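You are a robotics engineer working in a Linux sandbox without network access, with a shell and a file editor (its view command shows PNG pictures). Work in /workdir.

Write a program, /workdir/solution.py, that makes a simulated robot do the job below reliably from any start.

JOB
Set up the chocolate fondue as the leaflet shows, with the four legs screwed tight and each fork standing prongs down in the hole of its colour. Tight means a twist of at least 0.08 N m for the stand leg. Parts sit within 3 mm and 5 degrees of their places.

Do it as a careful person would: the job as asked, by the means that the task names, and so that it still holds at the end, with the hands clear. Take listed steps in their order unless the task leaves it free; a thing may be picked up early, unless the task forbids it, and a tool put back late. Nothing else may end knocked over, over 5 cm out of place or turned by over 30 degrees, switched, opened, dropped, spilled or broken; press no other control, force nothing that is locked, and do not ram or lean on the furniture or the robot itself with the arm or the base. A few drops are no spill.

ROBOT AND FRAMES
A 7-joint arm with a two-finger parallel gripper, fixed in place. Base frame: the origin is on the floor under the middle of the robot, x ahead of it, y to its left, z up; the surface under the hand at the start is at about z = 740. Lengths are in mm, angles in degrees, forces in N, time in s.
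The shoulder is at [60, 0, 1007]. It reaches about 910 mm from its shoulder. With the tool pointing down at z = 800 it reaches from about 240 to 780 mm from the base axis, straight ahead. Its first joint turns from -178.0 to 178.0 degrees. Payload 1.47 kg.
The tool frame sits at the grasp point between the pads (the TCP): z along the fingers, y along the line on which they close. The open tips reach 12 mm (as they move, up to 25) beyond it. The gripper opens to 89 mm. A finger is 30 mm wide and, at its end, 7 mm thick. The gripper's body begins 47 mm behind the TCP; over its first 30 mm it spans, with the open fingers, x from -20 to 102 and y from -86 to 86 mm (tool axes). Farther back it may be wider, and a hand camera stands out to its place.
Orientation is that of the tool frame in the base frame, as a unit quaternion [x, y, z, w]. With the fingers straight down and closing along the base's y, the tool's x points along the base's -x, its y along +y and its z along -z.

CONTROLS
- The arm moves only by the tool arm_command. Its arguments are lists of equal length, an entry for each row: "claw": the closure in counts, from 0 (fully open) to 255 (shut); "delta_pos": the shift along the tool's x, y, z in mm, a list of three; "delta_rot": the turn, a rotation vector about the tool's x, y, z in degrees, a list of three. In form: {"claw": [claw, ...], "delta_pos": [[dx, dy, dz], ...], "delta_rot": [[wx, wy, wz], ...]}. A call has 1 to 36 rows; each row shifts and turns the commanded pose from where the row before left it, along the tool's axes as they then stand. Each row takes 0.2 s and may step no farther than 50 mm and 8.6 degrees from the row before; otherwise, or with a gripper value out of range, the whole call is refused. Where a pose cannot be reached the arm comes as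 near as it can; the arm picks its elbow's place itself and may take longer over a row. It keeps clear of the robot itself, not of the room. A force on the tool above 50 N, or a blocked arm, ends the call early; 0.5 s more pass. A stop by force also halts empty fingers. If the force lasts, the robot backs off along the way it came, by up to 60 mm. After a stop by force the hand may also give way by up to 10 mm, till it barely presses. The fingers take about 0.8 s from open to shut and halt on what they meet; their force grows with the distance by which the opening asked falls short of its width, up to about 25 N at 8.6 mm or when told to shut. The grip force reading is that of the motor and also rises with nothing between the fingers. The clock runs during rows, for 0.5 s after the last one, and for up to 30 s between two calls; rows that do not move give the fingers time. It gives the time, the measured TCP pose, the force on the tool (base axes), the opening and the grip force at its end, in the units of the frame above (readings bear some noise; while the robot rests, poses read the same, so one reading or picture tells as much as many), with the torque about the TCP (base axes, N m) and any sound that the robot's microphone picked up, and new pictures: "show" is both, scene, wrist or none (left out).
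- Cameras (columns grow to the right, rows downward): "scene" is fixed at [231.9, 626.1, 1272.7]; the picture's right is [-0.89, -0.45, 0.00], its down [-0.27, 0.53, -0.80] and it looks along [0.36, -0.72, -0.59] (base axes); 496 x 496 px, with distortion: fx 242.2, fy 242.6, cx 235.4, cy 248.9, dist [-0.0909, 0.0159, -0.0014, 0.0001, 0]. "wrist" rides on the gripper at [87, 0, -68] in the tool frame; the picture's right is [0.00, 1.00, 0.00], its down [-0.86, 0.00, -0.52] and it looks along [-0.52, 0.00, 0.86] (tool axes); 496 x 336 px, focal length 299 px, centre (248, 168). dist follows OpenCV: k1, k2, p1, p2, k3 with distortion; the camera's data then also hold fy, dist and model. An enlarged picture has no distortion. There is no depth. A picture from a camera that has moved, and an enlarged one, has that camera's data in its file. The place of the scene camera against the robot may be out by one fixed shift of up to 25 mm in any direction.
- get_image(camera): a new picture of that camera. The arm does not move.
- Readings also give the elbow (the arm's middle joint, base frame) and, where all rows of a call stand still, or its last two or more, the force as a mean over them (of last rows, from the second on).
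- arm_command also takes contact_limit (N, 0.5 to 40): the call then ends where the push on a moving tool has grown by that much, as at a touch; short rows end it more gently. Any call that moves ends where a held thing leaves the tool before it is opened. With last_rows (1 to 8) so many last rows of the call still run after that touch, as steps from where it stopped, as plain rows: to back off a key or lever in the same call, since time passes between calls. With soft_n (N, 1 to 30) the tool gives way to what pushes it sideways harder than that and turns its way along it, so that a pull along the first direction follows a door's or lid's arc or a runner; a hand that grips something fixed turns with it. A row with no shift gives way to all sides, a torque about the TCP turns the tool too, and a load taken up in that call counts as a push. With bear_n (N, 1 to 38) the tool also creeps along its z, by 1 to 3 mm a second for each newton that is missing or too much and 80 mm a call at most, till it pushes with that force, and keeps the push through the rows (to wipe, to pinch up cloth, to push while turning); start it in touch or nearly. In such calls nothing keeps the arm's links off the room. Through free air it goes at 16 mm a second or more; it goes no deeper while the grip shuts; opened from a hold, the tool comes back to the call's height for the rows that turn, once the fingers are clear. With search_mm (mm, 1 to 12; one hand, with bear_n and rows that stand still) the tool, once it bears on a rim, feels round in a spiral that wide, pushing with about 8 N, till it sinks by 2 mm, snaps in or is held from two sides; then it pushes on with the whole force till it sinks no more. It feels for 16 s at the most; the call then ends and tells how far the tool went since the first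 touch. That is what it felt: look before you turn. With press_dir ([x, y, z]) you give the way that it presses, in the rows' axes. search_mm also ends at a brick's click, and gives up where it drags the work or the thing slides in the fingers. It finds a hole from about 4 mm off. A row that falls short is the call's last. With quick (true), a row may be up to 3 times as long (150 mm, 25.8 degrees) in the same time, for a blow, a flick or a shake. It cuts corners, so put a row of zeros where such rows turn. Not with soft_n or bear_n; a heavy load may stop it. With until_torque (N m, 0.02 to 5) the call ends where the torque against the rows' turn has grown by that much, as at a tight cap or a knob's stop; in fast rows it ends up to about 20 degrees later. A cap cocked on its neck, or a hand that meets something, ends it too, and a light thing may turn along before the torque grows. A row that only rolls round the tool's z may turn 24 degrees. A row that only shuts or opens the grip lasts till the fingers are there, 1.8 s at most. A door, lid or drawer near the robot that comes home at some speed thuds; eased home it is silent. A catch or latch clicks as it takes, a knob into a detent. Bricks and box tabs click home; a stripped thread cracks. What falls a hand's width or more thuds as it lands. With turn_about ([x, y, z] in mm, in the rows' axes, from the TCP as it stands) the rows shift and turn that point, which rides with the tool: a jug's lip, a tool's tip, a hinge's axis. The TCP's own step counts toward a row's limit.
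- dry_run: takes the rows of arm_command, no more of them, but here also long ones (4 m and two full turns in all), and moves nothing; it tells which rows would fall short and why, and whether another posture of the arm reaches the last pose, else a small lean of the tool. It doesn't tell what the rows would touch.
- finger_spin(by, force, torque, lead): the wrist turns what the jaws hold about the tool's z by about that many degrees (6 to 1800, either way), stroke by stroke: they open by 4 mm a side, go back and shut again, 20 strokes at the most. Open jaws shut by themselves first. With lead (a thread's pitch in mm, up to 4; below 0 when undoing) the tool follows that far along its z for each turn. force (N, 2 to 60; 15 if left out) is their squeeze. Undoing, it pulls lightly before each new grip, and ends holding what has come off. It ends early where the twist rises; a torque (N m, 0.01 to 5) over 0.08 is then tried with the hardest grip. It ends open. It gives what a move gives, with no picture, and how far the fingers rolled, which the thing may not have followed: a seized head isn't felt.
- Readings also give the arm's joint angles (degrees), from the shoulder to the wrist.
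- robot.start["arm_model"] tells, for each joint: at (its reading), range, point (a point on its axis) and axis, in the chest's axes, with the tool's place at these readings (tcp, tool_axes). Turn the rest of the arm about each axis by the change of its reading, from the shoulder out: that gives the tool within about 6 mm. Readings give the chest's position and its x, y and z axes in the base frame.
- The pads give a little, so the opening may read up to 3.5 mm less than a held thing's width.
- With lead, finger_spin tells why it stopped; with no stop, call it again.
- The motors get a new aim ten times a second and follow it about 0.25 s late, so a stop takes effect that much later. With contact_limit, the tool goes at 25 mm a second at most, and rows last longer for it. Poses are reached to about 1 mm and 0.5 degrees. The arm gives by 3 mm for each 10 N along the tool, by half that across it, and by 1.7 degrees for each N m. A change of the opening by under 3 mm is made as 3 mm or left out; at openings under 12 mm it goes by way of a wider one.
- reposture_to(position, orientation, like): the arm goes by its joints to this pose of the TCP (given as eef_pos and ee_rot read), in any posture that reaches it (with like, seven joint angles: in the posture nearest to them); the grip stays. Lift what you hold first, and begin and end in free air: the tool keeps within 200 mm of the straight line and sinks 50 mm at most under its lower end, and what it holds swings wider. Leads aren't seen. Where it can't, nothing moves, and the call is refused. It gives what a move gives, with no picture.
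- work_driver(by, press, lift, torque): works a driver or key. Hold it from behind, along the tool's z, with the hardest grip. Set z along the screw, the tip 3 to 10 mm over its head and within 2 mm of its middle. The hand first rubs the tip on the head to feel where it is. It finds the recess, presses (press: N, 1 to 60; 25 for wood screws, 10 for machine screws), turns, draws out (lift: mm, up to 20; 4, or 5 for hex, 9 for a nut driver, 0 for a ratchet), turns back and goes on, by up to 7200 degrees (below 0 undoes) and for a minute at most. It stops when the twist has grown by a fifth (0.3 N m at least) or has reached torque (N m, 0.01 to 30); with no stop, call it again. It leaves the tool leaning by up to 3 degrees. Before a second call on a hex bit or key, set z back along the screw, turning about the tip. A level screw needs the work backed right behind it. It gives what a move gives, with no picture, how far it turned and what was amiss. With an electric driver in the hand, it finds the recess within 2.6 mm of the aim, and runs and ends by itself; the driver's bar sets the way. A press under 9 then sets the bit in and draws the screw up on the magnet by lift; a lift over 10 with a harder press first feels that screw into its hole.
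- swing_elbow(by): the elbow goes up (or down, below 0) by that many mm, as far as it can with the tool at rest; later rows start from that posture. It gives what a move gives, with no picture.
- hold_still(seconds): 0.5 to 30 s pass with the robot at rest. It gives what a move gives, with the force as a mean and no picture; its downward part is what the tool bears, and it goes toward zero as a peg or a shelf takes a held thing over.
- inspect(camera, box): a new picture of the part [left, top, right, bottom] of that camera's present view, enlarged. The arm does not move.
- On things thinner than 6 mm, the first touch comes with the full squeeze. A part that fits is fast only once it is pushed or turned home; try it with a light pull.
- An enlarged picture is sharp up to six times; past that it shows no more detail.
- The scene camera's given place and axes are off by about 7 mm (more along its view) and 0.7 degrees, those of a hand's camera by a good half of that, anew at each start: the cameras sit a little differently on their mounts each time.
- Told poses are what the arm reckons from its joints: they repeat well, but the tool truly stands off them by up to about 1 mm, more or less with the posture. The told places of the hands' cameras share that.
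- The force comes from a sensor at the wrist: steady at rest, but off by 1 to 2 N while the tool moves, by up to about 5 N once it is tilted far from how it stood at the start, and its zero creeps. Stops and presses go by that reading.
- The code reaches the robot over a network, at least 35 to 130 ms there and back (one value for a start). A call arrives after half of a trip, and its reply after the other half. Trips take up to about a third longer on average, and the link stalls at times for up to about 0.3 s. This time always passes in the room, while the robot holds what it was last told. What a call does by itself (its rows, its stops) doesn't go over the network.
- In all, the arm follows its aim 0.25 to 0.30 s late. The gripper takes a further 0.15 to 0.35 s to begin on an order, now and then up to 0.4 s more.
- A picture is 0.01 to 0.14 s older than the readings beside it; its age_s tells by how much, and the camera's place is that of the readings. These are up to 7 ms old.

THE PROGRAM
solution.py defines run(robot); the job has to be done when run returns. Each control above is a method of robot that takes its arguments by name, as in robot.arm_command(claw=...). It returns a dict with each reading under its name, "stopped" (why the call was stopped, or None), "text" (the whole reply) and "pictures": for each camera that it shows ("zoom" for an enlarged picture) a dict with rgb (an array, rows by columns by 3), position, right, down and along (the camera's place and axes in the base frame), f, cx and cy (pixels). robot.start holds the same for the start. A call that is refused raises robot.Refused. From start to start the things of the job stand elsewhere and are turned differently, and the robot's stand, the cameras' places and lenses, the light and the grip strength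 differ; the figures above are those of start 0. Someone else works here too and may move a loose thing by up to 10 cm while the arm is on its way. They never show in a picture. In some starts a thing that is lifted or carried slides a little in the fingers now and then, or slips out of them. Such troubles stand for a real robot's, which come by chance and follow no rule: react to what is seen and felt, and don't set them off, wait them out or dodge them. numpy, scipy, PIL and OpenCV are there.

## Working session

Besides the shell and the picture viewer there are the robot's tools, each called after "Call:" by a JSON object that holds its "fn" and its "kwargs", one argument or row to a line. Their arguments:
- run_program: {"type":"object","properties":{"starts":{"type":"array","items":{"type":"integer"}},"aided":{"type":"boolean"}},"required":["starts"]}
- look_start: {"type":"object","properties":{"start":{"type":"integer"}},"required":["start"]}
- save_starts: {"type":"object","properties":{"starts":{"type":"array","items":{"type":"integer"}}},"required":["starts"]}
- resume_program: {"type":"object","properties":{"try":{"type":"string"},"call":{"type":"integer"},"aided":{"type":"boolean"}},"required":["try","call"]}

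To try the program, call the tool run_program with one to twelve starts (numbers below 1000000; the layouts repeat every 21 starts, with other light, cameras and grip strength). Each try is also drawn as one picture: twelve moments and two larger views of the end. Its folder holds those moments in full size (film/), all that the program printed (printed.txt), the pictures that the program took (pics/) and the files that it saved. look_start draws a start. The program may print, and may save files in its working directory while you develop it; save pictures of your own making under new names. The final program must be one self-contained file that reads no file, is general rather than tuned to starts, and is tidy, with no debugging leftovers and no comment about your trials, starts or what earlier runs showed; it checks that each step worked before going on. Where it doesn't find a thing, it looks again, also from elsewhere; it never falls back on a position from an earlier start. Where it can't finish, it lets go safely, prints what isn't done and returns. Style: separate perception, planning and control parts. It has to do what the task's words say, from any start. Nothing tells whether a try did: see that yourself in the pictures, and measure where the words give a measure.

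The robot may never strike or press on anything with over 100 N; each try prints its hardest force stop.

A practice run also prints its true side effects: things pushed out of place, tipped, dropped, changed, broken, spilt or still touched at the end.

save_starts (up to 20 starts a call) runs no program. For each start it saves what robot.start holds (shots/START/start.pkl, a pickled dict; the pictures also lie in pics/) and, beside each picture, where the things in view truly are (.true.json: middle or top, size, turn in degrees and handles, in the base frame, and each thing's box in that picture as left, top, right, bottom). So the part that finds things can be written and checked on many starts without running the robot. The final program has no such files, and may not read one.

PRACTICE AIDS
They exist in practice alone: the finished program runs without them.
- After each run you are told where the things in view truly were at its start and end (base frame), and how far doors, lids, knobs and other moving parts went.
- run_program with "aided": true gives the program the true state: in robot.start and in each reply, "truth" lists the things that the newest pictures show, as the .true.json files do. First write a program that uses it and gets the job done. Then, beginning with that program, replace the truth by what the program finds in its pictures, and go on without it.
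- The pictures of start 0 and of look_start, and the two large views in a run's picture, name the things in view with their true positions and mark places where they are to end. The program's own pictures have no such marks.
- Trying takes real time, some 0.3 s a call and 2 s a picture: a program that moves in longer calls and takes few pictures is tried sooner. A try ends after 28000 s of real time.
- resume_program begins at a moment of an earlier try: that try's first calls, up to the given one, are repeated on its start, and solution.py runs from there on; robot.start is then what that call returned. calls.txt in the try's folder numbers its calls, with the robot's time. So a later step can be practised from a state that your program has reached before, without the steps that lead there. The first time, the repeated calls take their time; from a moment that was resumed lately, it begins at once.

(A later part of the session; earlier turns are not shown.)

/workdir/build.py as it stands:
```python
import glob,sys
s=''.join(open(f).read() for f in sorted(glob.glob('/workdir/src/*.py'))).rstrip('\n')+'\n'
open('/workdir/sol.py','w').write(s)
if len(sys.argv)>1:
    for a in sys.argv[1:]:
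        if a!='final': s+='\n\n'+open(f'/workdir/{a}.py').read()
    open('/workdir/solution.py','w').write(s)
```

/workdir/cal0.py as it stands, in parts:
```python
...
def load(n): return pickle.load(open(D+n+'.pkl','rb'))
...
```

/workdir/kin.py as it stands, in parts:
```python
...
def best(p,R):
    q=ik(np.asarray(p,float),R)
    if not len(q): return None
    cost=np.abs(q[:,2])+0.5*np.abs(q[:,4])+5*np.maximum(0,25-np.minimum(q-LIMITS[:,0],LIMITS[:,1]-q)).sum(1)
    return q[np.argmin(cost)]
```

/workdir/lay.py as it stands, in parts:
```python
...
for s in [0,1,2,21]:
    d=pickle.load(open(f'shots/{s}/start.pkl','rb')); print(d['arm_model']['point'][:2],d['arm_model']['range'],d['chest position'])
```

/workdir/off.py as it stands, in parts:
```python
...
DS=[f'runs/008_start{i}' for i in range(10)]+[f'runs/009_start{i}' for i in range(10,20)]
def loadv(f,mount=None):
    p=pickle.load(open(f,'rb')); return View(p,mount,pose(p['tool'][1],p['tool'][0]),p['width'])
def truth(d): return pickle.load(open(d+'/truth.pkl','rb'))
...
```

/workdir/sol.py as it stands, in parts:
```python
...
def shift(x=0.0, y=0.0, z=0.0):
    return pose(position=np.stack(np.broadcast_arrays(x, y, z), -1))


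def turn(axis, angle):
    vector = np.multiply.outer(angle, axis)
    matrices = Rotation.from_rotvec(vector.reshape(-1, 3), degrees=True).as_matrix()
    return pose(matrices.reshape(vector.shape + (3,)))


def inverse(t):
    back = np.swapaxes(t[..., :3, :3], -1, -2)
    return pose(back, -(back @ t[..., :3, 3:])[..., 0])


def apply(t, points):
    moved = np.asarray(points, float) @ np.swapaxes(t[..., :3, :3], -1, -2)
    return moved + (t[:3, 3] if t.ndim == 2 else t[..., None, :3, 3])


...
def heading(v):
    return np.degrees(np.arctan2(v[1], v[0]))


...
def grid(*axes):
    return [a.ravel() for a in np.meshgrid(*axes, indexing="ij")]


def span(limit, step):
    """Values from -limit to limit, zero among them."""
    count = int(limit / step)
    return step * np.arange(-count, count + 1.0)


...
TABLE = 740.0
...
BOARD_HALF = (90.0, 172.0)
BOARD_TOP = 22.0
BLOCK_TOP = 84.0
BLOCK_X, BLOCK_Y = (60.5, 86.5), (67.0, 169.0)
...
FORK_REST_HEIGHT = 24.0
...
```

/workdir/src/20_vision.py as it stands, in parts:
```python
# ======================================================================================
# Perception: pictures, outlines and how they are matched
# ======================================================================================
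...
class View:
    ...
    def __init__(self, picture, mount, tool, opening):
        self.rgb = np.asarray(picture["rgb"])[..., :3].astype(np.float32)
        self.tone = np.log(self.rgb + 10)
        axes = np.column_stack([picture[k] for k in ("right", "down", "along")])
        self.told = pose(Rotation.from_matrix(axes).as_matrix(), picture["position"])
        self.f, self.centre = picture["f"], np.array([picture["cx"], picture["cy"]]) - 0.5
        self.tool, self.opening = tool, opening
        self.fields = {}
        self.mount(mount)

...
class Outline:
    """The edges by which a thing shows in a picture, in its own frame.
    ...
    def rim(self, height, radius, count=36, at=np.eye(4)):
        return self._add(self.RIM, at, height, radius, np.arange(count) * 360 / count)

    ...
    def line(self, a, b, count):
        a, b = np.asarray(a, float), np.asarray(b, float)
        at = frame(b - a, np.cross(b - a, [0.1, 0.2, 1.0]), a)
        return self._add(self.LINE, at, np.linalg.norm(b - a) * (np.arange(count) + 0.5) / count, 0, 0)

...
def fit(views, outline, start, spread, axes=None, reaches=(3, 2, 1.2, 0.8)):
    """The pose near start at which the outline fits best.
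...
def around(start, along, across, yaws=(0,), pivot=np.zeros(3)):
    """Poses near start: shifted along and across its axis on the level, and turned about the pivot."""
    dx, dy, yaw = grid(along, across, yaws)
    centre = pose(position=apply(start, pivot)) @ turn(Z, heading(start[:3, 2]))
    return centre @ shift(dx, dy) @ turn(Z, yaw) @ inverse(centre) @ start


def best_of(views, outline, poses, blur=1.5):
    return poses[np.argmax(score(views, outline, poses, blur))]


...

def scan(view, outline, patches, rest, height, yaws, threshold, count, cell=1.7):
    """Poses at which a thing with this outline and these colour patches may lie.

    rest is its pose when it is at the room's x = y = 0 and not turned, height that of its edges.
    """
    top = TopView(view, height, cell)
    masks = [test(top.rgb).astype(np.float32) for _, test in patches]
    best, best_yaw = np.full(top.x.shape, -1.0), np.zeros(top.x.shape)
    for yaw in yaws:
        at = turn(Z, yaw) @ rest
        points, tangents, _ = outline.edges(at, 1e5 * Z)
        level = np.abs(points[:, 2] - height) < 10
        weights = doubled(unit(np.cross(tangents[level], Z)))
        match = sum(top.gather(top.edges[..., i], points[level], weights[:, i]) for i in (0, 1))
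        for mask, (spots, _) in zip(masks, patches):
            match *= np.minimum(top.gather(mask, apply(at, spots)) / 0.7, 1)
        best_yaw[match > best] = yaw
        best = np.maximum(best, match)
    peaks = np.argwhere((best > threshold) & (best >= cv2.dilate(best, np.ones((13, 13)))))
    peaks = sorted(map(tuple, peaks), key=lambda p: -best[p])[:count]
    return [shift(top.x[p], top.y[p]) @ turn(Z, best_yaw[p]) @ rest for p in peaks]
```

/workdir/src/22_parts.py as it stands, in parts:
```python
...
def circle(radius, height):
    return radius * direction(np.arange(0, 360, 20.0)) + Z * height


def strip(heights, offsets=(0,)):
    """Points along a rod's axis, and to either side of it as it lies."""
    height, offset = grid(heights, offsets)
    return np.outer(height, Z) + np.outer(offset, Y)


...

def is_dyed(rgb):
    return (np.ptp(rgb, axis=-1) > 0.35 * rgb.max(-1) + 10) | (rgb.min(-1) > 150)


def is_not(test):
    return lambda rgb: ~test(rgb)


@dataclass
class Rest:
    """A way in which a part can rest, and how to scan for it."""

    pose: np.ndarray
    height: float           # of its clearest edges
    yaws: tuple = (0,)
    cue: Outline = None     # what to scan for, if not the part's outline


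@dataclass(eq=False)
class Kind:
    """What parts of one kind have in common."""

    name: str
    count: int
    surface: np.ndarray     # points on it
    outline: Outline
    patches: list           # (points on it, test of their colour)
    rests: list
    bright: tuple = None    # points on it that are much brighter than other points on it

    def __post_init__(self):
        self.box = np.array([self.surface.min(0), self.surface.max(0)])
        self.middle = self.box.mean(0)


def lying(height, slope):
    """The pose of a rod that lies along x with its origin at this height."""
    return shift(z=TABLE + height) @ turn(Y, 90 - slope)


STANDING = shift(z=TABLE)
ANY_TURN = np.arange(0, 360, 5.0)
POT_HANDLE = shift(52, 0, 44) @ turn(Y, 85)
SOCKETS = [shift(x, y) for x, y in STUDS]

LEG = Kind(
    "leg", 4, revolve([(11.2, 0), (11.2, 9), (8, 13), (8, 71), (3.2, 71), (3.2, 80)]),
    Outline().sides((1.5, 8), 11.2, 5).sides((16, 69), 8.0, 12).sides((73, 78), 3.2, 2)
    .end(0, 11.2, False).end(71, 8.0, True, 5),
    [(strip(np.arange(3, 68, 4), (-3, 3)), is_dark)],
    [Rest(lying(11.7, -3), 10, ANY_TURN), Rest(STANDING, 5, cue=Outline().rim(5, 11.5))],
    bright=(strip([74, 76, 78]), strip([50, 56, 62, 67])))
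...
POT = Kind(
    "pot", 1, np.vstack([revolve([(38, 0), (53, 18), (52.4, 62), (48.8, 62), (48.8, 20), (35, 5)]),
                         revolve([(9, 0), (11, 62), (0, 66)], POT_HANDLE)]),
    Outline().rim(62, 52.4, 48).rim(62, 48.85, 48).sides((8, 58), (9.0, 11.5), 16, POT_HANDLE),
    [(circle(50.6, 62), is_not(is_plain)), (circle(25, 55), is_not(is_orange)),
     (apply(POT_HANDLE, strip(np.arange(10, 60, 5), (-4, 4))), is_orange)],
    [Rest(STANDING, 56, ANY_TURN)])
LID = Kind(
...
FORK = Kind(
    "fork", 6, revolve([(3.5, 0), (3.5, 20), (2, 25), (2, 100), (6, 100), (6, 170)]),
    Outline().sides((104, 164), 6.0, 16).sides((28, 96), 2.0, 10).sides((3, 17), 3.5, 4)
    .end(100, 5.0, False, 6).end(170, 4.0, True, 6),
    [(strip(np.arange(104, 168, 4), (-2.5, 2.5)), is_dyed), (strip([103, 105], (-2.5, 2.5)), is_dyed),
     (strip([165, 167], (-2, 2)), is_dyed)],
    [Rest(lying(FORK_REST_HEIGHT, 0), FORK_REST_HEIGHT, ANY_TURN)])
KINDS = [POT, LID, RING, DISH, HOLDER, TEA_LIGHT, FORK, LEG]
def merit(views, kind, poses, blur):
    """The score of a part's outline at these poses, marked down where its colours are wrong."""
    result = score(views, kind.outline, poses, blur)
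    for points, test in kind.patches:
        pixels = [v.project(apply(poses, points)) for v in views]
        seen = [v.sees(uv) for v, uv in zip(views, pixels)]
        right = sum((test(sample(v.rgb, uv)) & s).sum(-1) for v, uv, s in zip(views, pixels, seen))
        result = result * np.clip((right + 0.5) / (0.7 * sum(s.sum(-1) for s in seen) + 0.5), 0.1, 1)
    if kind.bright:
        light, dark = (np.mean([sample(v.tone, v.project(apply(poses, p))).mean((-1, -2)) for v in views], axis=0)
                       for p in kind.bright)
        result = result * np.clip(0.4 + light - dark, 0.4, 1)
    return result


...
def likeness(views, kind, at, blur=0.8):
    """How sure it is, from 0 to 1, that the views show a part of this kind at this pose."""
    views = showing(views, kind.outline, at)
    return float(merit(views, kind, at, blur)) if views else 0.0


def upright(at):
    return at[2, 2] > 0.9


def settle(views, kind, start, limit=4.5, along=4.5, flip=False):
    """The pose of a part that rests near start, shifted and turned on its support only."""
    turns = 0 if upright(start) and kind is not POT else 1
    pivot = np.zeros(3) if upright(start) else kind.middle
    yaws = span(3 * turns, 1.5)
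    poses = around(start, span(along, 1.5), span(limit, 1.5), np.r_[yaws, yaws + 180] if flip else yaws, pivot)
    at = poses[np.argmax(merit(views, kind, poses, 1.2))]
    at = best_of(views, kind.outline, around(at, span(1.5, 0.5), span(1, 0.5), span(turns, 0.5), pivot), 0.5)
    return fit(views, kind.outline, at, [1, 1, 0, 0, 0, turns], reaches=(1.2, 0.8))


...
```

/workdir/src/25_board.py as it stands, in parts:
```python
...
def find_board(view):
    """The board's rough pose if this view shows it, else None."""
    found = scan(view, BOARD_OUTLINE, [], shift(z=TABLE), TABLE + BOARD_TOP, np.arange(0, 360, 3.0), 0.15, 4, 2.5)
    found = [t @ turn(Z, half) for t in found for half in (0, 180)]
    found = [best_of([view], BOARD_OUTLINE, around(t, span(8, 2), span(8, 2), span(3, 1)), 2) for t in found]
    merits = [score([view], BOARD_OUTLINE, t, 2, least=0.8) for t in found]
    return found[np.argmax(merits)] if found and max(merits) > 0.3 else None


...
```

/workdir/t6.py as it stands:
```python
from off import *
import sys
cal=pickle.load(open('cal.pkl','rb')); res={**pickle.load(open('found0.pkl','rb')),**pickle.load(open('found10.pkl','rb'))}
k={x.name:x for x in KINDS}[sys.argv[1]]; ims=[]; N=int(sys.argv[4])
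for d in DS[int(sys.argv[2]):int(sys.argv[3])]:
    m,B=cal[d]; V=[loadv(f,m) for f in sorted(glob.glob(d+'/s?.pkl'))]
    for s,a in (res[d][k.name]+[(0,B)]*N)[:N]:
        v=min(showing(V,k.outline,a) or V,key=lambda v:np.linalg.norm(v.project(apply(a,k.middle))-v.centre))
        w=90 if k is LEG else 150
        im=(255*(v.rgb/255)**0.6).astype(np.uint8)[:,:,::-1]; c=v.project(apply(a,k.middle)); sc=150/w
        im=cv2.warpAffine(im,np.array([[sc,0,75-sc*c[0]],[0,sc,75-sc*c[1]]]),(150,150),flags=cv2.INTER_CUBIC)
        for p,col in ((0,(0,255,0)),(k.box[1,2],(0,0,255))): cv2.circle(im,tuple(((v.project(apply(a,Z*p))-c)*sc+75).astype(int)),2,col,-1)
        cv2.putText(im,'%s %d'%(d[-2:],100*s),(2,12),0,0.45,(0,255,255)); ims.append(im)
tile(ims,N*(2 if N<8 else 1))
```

View /workdir/v/a.png

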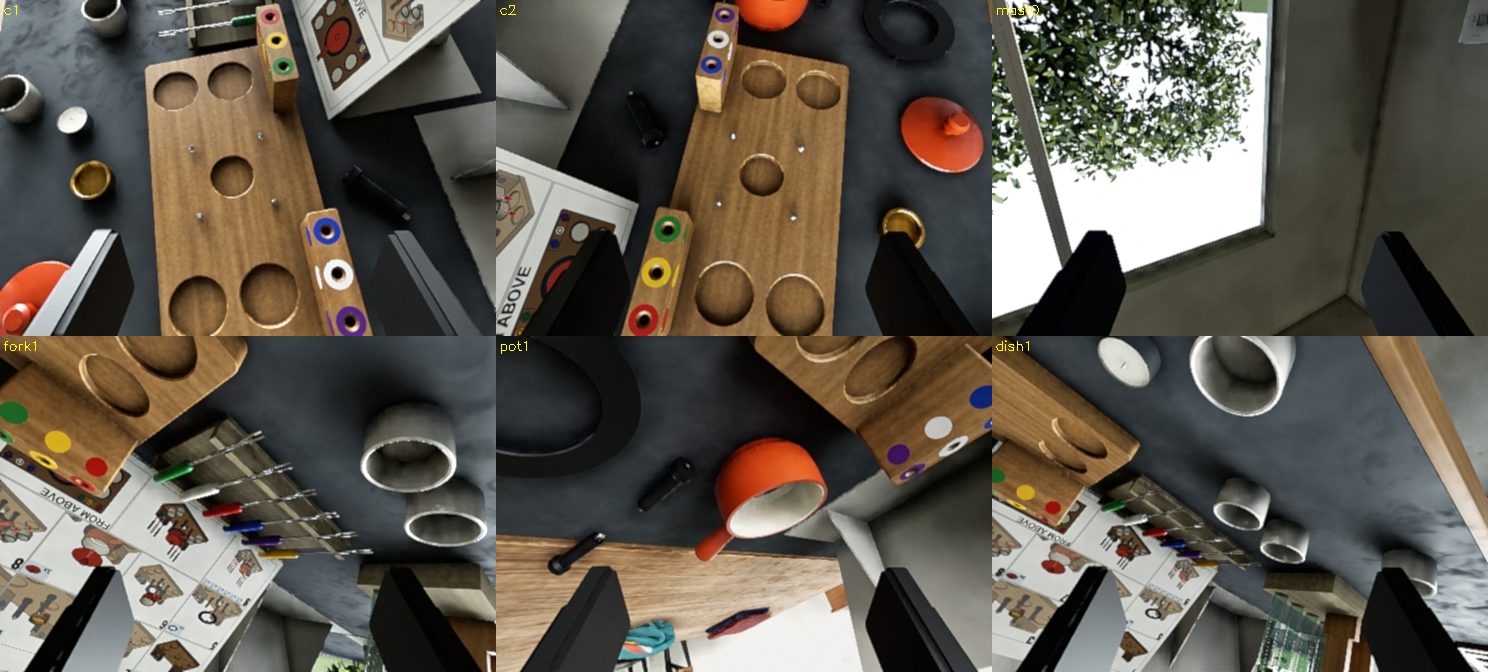

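```bash
cd /workdir; python3 - <<'EOF'
import pickle,glob
print({(tuple(d['chest position']),tuple(d['eef_pos'][2:])) for d in [pickle.load(open(f,'rb')) for f in glob.glob('shots/*/start.pkl')]})
d=pickle.load(open('shots/3/start.pkl','rb')); print(d.keys(), d['pictures']['wrist']['right'],d['pictures']['wrist']['position'],d['ee_rot'])
p='/workdir/src/20_vision.py'; s=open(p).read()
s=s.replace("def scan(view, outline, patches, rest, height, yaws, threshold, count, cell=1.7):","def scan(view, outline, patches, rest, height, yaws, threshold, cell=1.7):")
s=s.replace("    peaks = sorted(map(tuple, peaks), key=lambda p: -best[p])[:count]\n","    peaks = sorted(map(tuple, peaks), key=lambda p: -best[p])\n").replace("colour patches may lie.","colour patches may lie, the best first.")
open(p,'w').write(s)
p='/workdir/src/25_board.py'; s=open(p).read()
s=s.replace("0.15, 4, 2.5)","0.15, 2.5)[:4]")
s+='''

@dataclass
class Fixture:
    """Something that stands beside the board and has to be kept clear of."""

    outline: Outline
    near: tuple             # where to look for it, in the board's frame
    boxes: list             # (pose, low corner, high corner) in its own frame


LEAN = turn(Y, 30)
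LEAFLET = Fixture(
    Outline().line([0, -205, 4], [0, 205, 4], 30).line([5, 212, 13], [60, 212, 108], 10)
    .line([5, -212, 13], [60, -212, 108], 10),
    (120, 260), [(LEAN, [-2, -215, 0], [2, 215, 305]), (shift(), [0, -215, 0], [300, 215, 5])])
CARD_STAND = Fixture(
    Outline().line([0, -205, 3], [0, 205, 3], 30).line([5, 210, 3], [60, 210, 3], 8).line([5, -210, 3], [60, -210, 3], 8),
    (230, -170), [(shift(), [12, -215, 0], [22, 215, 270]), (shift(), [0, -215, 0], [200, 215, 5])])
TUBE_RACK = Fixture(
    Outline().line([5, 0, 30], [125, 0, 30], 14).line([0, 5, 30], [0, 120, 30], 10).line([130, 5, 30], [130, 120, 30], 10),
    (-140, 480), [(shift(), [-5, -5, 0], [135, 300, 36]), (shift(), [10, 15, 0], [130, 300, 165])])
TABLE_EDGE = Fixture(
    Outline().line([0, -350, 0], [0, 350, 0], 40),
    (-320, 0), [(shift(), [-500, -900, -40], [-10, 900, -30])])
FIXTURES = [LEAFLET, CARD_STAND, TUBE_RACK, TABLE_EDGE]

BOARD_BOXES = [(shift(), [-BOARD_HALF[0], -BOARD_HALF[1], 0], [*BOARD_HALF, BOARD_TOP]),
               (shift(), [BLOCK_X[0], BLOCK_Y[0], BOARD_TOP], [BLOCK_X[1], BLOCK_Y[1], BLOCK_TOP]),
               (shift(), [BLOCK_X[0], -BLOCK_Y[1], BOARD_TOP], [BLOCK_X[1], -BLOCK_Y[0], BLOCK_TOP])]
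RACK_BOXES = [(shift(), [38, -28, 0], [160, 28, 9]), (shift(), [38, -28, 0], [48, 28, 27]),
              (shift(), [150, -28, 0], [160, 28, 27])]


def find_fixture(views, fixture, board):
    at = board @ shift(*fixture.near)
    for along, across, yaws, blur in ((span(50, 3), span(48, 8), span(4, 2), 4), (span(4, 1), span(30, 2), span(2, 1), 2)):
        dx, dy, yaw = grid(along, across, yaws)
        at = best_of(views, fixture.outline, at @ shift(dx, dy) @ turn(Z, yaw), blur)
    return at


# ======================================================================================
# Perception: the scene as it is known
# ======================================================================================


def box_points(at, low, high):
    """Points on the top and the sides of a box; large boxes get fewer."""
    size = np.subtract(high, low)
    pitch = 4 if size.max() < 200 else 8 if size.max() < 800 else 200
    x, y, z = grid(*(np.linspace(a, b, int((b - a) / pitch) + 2) for a, b in zip(low, high)))
    outside = np.isin(x, (low[0], high[0])) | np.isin(y, (low[1], high[1])) | (z == high[2])
    return apply(at, np.column_stack([x, y, z])[outside])


@dataclass(eq=False)
class Part:
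    kind: Kind
    at: np.ndarray
    colour: np.ndarray = None
    placed: bool = False

    @property
    def middle(self):
        return apply(self.at, self.kind.middle)


def overlap(a, b):
    """Whether two parts would be in each other's way."""
    if np.linalg.norm(a.middle - b.middle) > 180:
        return False
    cores = [apply(p.at, np.outer(np.linspace(0.1, 0.9, 25) * p.kind.box[1, 2], Z))[:, :2] for p in (a, b)]
    radii = [min(p.kind.box[1, 1], 8 if p.kind is LEG else 99) for p in (a, b)]
    return np.linalg.norm(cores[0][:, None] - cores[1], axis=-1).min() < sum(radii) - 3


class Scene:
    """The board, the fixtures and the parts."""

    def __init__(self, board):
        self.board = board
        self.parts, self.footprints, self.solid = [], [], np.zeros((0, 3))
        self.add_boxes(board, BOARD_BOXES)

    def add_boxes(self, at, boxes):
        self.solid = np.vstack([self.solid] + [box_points(at @ t, low, high) for t, low, high in boxes])
        self.footprints.append((inverse(at @ boxes[-1][0]), *boxes[-1][1:]))
        self.footprints.append((inverse(at @ boxes[0][0]), *boxes[0][1:]))

    def add_rack(self, fork):
        """The stretch of the rack that this fork lies in."""
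        self.add_boxes(shift(*fork.at[:2, 3], TABLE) @ turn(Z, heading(fork.at[:3, 2])), RACK_BOXES)

    def is_open(self, point, margin=0.0):
        """Whether this point lies over the bare table."""
        for back, low, high in self.footprints:
            local = apply(back, [*point[:2], TABLE])[:2]
            if np.all(local > np.subtract(low[:2], margin)) and np.all(local < np.add(high[:2], margin)):
                return False
        return True

    def obstacles(self, without=None):
        return np.vstack([self.solid] + [apply(p.at, p.kind.surface) for p in self.parts if p is not without])

    def loose(self, kind):
        return [p for p in self.parts if p.kind is kind and not p.placed]


def find_parts(views, kind, scene, others, least):
    """Parts of this kind that the views show on the table, clear of the others; the surest first."""
    def possible(part):
        free = kind is FORK or scene.is_open(part.middle)
        return free and not any(overlap(part, other) for other in others)

    found = []
    for view in views:
        for rest in kind.rests:
            starts = scan(view, rest.cue or kind.outline, rest.patches or kind.patches, rest.pose,
                          TABLE + rest.height, rest.yaws, 0.12)
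            for start in [at for at in starts if possible(Part(kind, at))][:3 + 2 * kind.count]:
                at = first_guess([view], kind, start)
                if merit([view], kind, at, 1.2) > 0.6 * least:
                    at = settle([view], kind, at, 1.5)
                    found.append((likeness(views, kind, at), Part(kind, at)))
    kept = []
    for sureness, part in sorted(found, key=lambda pair: -pair[0]):
        if sureness > least and possible(part) and not any(overlap(part, other) for other in kept):
            part.sureness = sureness
            kept.append(part)
    return kept
'''
open(p,'w').write(s)
p='/workdir/src/22_parts.py'; s=open(p).read()
s=s.replace("    cue: Outline = None     # what to scan for, if not the part's outline\n","    cue: Outline = None     # what to scan for, if not the part's outline and patches\n    patches: list = None\n")
s=s.replace("cue=Outline().rim(5, 11.5))","cue=Outline().rim(5, 11.5), patches=[(circle(9, 5), is_dark)])")
s=s.replace("[Rest(STANDING, 56, ANY_TURN)]","[Rest(STANDING, 62, cue=POT_RIM(), patches=[(circle(25, 55), is_not(is_orange))])]".replace("POT_RIM()","Outline().rim(62, 52.4, 48).rim(62, 48.85, 48)"))
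s=s.replace("""     (strip([165, 167], (-2, 2)), is_dyed)],
    [Rest(lying(FORK_REST_HEIGHT, 0), FORK_REST_HEIGHT, ANY_TURN)])""","""     (strip([165, 167], (-2, 2)), is_dyed), (strip(np.arange(25, 96, 4), (-5, 0, 5)), is_not(is_vivid))],
    [Rest(lying(FORK_REST_HEIGHT, 0), FORK_REST_HEIGHT, ANY_TURN)],
    bright=(strip(np.arange(104, 150, 5), (-3, 3)), strip(np.arange(104, 150, 5), (-11, 11))))""")
s=s.replace('''def is_dyed(rgb):
    return (np.ptp(rgb, axis=-1) > 0.35 * rgb.max(-1) + 10) | (rgb.min(-1) > 150)''','''def is_vivid(rgb):
    return np.ptp(rgb, axis=-1) > 0.35 * rgb.max(-1) + 10


def is_dyed(rgb):
    return is_vivid(rgb) | (rgb.min(-1) > 150)''')
s=s.replace('''.mean((-1, -2)) for v in views], axis=0)''','''.mean(-2) for v in views], axis=0)''').replace("np.clip(0.4 + light - dark, 0.4, 1)","np.clip(0.4 + (light - dark).max(-1), 0.4, 1)")
a=s.index('def settle')
s=s[:a]+'''def pivot_of(kind, at):
    return np.zeros(3) if upright(at) else kind.middle


def first_guess(views, kind, start):
    """The pose near a scan's hit that also tells which way the part points."""
    if not upright(start):
        poses = around(start, span(16, 2), span(2, 2), [-2, 2, 178, 182], kind.middle)
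    elif kind is POT:
        poses = around(start, [0], [0], np.arange(0, 360, 1.5))
    else:
        poses = around(start, span(3, 1.5), span(3, 1.5))
    return poses[np.argmax(merit(views, kind, poses, 1.5))]


def settle(views, kind, start, limit):
    """The pose of a part that rests within limit of start, shifted and turned on its support only."""
    turns = 0 if upright(start) and kind is not POT else 1
    pivot = pivot_of(kind, start)
    poses = around(start, span(limit + 1.5 * turns, 1.5), span(limit, 1.5), span(turns * (1.5 + limit / 2), 1.5), pivot)
    at = poses[np.argmax(merit(views, kind, poses, 1.2))]
    return best_of(views, kind.outline, around(at, span(1, 0.5), span(1, 0.5), span(turns, 0.5), pivot), 0.5)


def pinpoint(views, kind, start, limit):
    """The same, to a fraction of a pixel."""
    at = settle(views, kind, start, limit)
    turns = 0 if upright(start) and kind is not POT else 1
    return fit(views, kind.outline, at, [1, 1, 0, 0, 0, turns], reaches=(1.0, 0.7))
'''
open(p,'w').write(s)
EOF
python3 build.py; cat > t5.py <<'EOF'
from off import *
import sys
cal=pickle.load(open('cal.pkl','rb'))
names={'pot':'fondue pot','lid':'fondue pot lid','ring':'pot ring','dish':'dipping dish','tea light holder':'tea light holder','tea light':'tea light','fork':'fondue fork','leg':'stand leg'}
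res={}
for d in DS[int(sys.argv[1]):int(sys.argv[2])]:
    m,B=cal[d]; V=[loadv(f,m) for f in sorted(glob.glob(d+'/s?.pkl'))]; T=truth(d); t0=time.time(); line=d[-2:]
    res[d]={}; S=Scene(B)
    for f in FIXTURES:
        a=find_fixture(V,f,B); S.add_boxes(a,f.boxes); line+=' %d,%d'%tuple((inverse(B)@a)[:2,3])
    t1=time.time()
    for k in KINDS:
        c=find_parts(V,k,S,S.parts,0.12)
        S.parts+=[p for p in c[:k.count] if p.sureness>.35]
        if k is FORK:
            for p in c[:6]: S.add_rack(p)
        res[d][k.name]=[(p.sureness,p.at) for p in c]
        tt=[np.array(t['centre'][:2]) for t in T if t['name']==names[k.name]]
        tag=lambda p:'' if k is LEG or min([np.linalg.norm(p.middle[:2]-t) for t in tt]+[99])<5 else 'x'
        line+=' |'+k.name[-3:]+' '+' '.join('%d%s'%(100*p.sureness,tag(p)) for p in c[:k.count+1])
    print(line,'%.0f+%.0fs'%(t1-t0,time.time()-t1),flush=True)
pickle.dump(res,open(f'found{sys.argv[1]}.pkl','wb'))
EOF
(OMP_NUM_THREADS=1 python3 t5.py 0 10 > v/o1.txt & OMP_NUM_THREADS=1 python3 t5.py 10 20 > v/o2.txt; wait); cat v/o1.txt v/o2.txt; python3 t6.py leg 0 20 6
```

```text
{((0.0, -0.1, 1006.8), (1081.6,)), ((0.1, 0.2, 1007.1), (1044.8,)), ((0.0, -0.0, 1006.9), (1056.9,)), ((0.1, -0.2, 1007.0), (1067.8,)), ((0.0, -0.1, 1007.0), (1040.7,)), ((0.1, -0.1, 1007.0), (1004.7,)), ((0.0, -0.1, 1007.0), (1077.2,)), ((-0.0, -0.0, 1006.9), (1087.9,)), ((-0.0, -0.0, 1007.2), (1093.7,)), ((-0.0, 0.0, 1007.0), (1045.9,)), ((-0.2, 0.1, 1007.0), (1099.8,)), ((0.1, 0.1, 1007.1), (1052.2,)), ((-0.2, -0.0, 1007.0), (1022.9,)), ((-0.1, -0.1, 1007.1), (1086.3,)), ((-0.2, 0.0, 1007.0), (1095.9,)), ((0.0, 0.0, 1006.9), (1096.5,)), ((0.1, 0.0, 1007.0), (1089.5,)), ((0.1, 0.1, 1007.1), (994.1,)), ((0.1, -0.0, 1007.1), (1006.3,)), ((-0.0, -0.1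, 1007.1), (1031.8,)), ((-0.0, 0.1, 1006.9), (1005.0,)), ((0.1, 0.0, 1007.1), (1079.5,)), ((0.0, -0.1, 1007.1), (1011.0,)), ((0.0, 0.1, 1007.0), (1030.7,))}
dict_keys(['stopped', 'text', 'clock', 'eef_pos', 'ee_rot', 'wrist_force', 'ft_torque', 'gripper_width', 'grasp_force', 'joint angles', 'elbow', 'chest position', 'chest axes', 'pictures', 'arm_model']) [ 2.e-04  1.e+00 -9.e-04] [ 123.9  365.6 1167.3] [0.001, 1.0, 0.0, 0.0]
t0 121,266 235,-175 -137,483 -317,35 |pot 62 |lid 49 |ing 41 16x |ish 66 61 51 14x |der 53 19x |ght 67 23x |ork 49 44 43x 41x 40x 37x 35 |leg 42 34 28 28 19 1+24s
t1 137,286 242,-149 -126,504 -306,-70 |pot 58 |lid 55 |ing 53 14x |ish 76 65 62 60 20x |der 63 18x |ght 84 25x |ork 65 62 61 46 46x 44x 42 |leg 60 55 45 44 35 1+40s
t2 105,266 211,-168 -156,483 -339,-16 |pot 65 |lid 73 |ing 56 14x |ish 67 59 58 16x 15x |der 52 17x |ght 63 24x |ork 64 63 63 62 52x 44x 42 |leg 44 42 39 37 36 1+25s
t3 123,262 235,-178 -139,475 -318,41 |pot 54 16x |lid 60 |ing 59 16x |ish 62 62 59 24x 18x |der 58 15x |ght 87 35x |ork 64 63 62 56 55 51 46x |leg 46 39 38 35 31 1+25s
t4 128,264 229,-170 -132,487 -329,-23 |pot 72 12x |lid 58 |ing 51 14x |ish 73 72 61 47 |der 57 23x |ght 72 40x |ork 63 62 62 50 43x 43 40 |leg 49 44 44 41 33 1+42s
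t5 103,286 214,-148 -160,499 -347,19 |pot 59 |lid 57 |ing 39 15x |ish 68 65 59 55 14x |der 58 22x |ght 85 21x |ork 65 63 61 51 50 45x 39 |leg 47 41 36 29 27 1+40s
t6 127,257 229,-170 -132,487 -319,-78 |pot 70 |lid 54 |ing 54 18x |ish 72 71 60 57 26x |der 53 13x |ght 25x 22x |ork 66 63 63 61 48x 48x 43x |leg 59 50 48 46 21 1+39s
t7 117,254 213,-188 -140,478 -345,-12 |pot 66 |lid 52 |ing 47 16x |ish 66 63 62 59 27x |der 56 21x |ght 73 22x |ork 63 60 59 58 53 46 40x |leg 43 41 32 31 25 1+22s
t8 105,256 223,-174 -162,465 -328,-59 |pot 61 |lid 57 |ing 56 15x |ish 69 66 61 60 19x |der 58 21x |ght 85 19x |ork 66 64 57 50 47 45x 45 |leg 42 42 41 37 30 1+36s
t9 131,252 205,-187 -114,490 -345,-31 |pot 67 12x |lid 53 |ing 52 15x |ish 72 65 61 56 |der 68 19x |ght 84 22x |ork 64 62 59 56 51 44x 42 |leg 46 35 32 28 26 1+41s
10 128,266 229,-170 -131,488 -329,-17 |pot 67 12x |lid 69 |ing 52 17x |ish 72 67 59 57 |der 53 18x |ght 67 33x |ork 67 65 63 54 46x 42x 41 |leg 48 44 35 34 30 1+41s
11 108,258 227,-173 -159,465 -326,-28 |pot 64 |lid 65 |ing 61 15x |ish 68 65 64 60 17x |der 54 20x |ght 84 24x |ork 68 67 67 55 53 52 48x |leg 47 44 44 43 38 1+42s
12 128,266 228,-170 -131,488 -318,30 |pot 62 |lid 57 |ing 45 18x |ish 69 59 55 |der 57 18x |ght 78 21x |ork 64 63 60 44x 40 39 33x |leg 50 43 30 27 27 1+24s
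13 107,246 212,-186 -155,467 -347,-22 |pot 65 |lid 59 |ing 48 15x |ish 75 68 58 26x 13x |der 64 12x |ght 84 20x |ork 66 64 62 50 48 43x 34x |leg 54 51 49 37 29 1+25s
14 127,257 227,-170 -129,487 -318,-21 |pot 62 |lid 57 |ing 55 16x |ish 66 65 60 56 16x |der 62 22x |ght 84 22x |ork 69 66 59 57 54 49 44x |leg 46 42 39 36 33 1+40s
15 117,263 238,-180 -149,470 -314,2 |pot 65 17x |lid 68 |ing 60 19x |ish 70 60 59 55 |der 56 18x |ght 87 20x |ork 53 52 49 47x 42x 42x 41x |leg 55 44 41 40 37 1+25s
16 125,290 216,-153 -128,517 -329,-51 |pot 50 |lid 44 |ing 54 15x |ish 72 69 64 57 21x |der 55 14x |ght 84 29x |ork 66 66 66 64 61 50 48x |leg 49 45 40 40 28 1+38s
17 110,274 214,-162 -154,493 -345,-70 |pot 65 |lid 65 |ing 55 13x |ish 69 61 60 13x |der 57 16x |ght 21x 21x |ork 61 61 59 56 52 51 45x |leg 45 44 42 37 34 1+21s
18 128,266 229,-170 -130,488 -317,50 |pot 60 |lid 55 |ing 52 17x |ish 68 58 58 |der 19x |ght 85 23x |ork 65 61 58 46 45 45x 43x |leg 59 57 48 23 22 1+21s
19 125,253 224,-172 -132,485 -323,-76 |pot 64 |lid 54 |ing 57 16x |ish 75 74 69 58 17x |der 63 19x |ght 86 37x |ork 69 66 64 61 45x 44 42 |leg 59 49 48 44 23 1+38s
```

View /workdir/v/a.png

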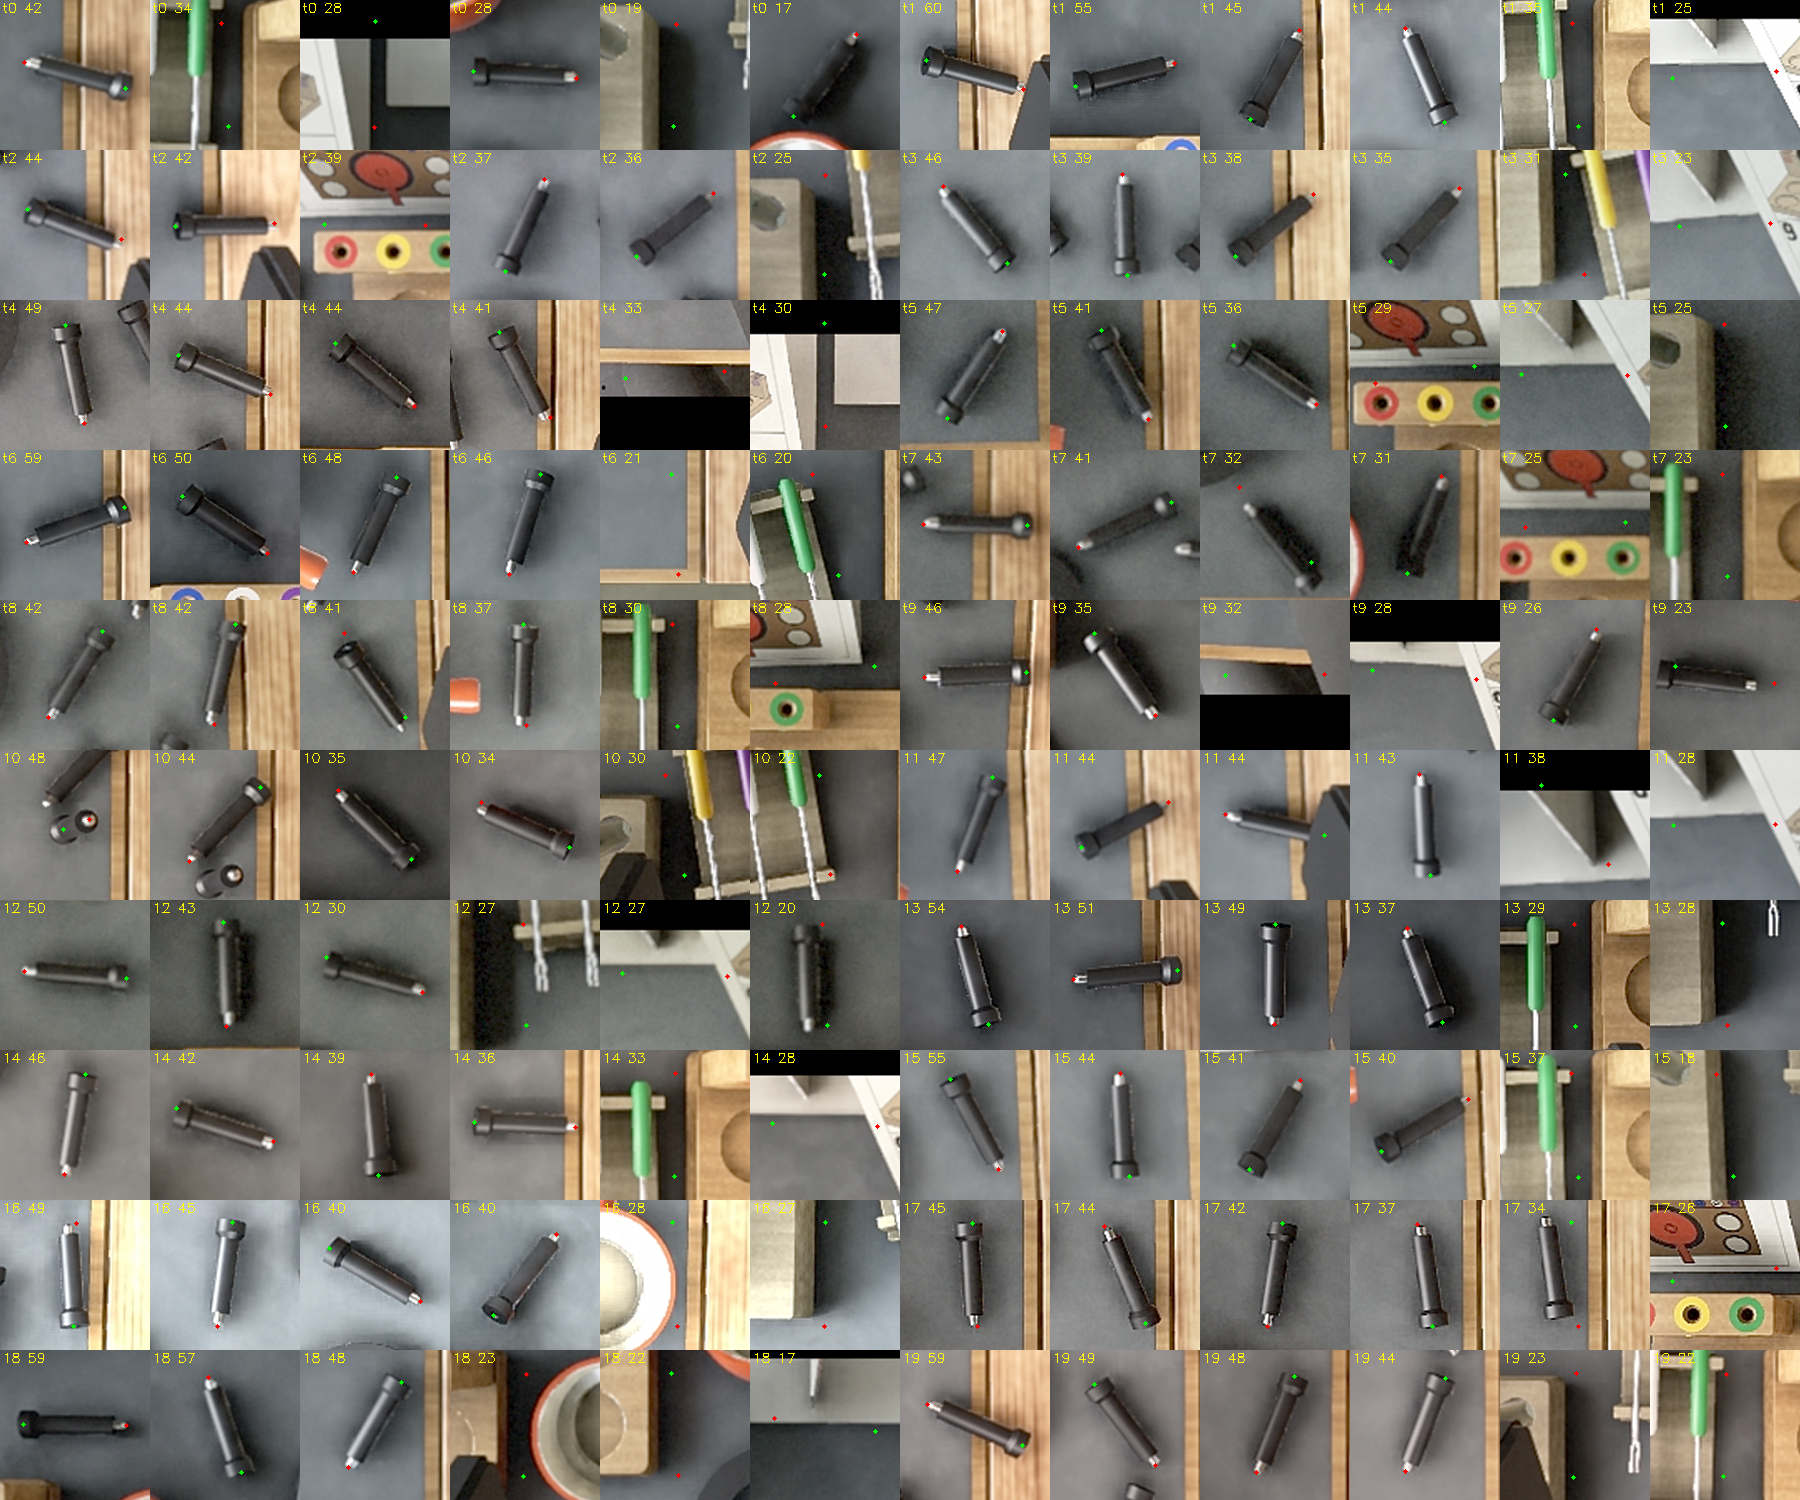

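```bash
cd /workdir; python3 t6.py fork 0 10 10; cp found0.pkl f0.bak; OMP_NUM_THREADS=1 python3 -m cProfile -s cumtime t5.py 1 2 | head -32 | cut -c1-150
```

```text
t1 137,286 242,-149 -126,504 -306,-70 |pot 58 |lid 55 |ing 53 14x |ish 76 65 62 60 20x |der 63 18x |ght 84 25x |ork 65 62 61 46 46x 44x 42 |leg 60 55 
         4170490 function calls (4154259 primitive calls) in 40.938 seconds

   Ordered by: cumulative time

   ncalls  tottime  percall  cumtime  percall filename:lineno(function)
    515/1    0.004    0.000   40.940   40.940 {built-in method builtins.exec}
        1    0.001    0.001   40.940   40.940 t5.py:1(<module>)
        8    0.010    0.001   39.509    4.939 sol.py:856(find_parts)
       54    0.763    0.014   35.330    0.654 sol.py:440(scan)
     4038    0.093    0.000   30.966    0.008 sol.py:431(gather)
     4038   30.734    0.008   30.734    0.008 {filter2D}
    10009    0.085    0.000   15.208    0.002 {built-in method builtins.sum}
     2718    0.019    0.000   14.571    0.005 sol.py:453(<genexpr>)
   110452    3.192    0.000    3.192    0.000 {method 'reduce' of 'numpy.ufunc' objects}
1564/1556    0.034    0.000    2.834    0.002 sol.py:330(score)
     3673    0.103    0.000    2.454    0.001 sol.py:316(in_picture)
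     1264    0.031    0.000    2.406    0.002 sol.py:608(merit)
     4579    0.779    0.000    1.820    0.000 sol.py:296(edges)
      292    0.001    0.000    1.475    0.005 sol.py:414(best_of)
      350    0.002    0.000    1.417    0.004 sol.py:642(first_guess)
       54    0.058    0.001    1.298    0.024 sol.py:421(__init__)
     3238    0.003    0.000    1.131    0.000 fromnumeric.py:2962(ptp)
     3238    0.008    0.000    1.128    0.000 _methods.py:234(_ptp)
        4    0.001    0.000    1.064    0.266 sol.py:781(find_fixture)
     1534    0.010    0.000    0.971    0.001 sol.py:496(is_plain)
       73    0.138    0.002    0.949    0.013 sol.py:194(edge_field)
       71    0.002    0.000    0.932    0.013 __init__.py:1(<module>)
      284    0.003    0.000    0.918    0.003 sol.py:653(settle)
    14588    0.072    0.000    0.891    0.000 sol.py:184(sample)
     3283    0.003    0.000    0.785    0.000 sol.py:858(possible)
      284    0.001    0.000    0.763    0.003 sol.py:628(likeness)
```

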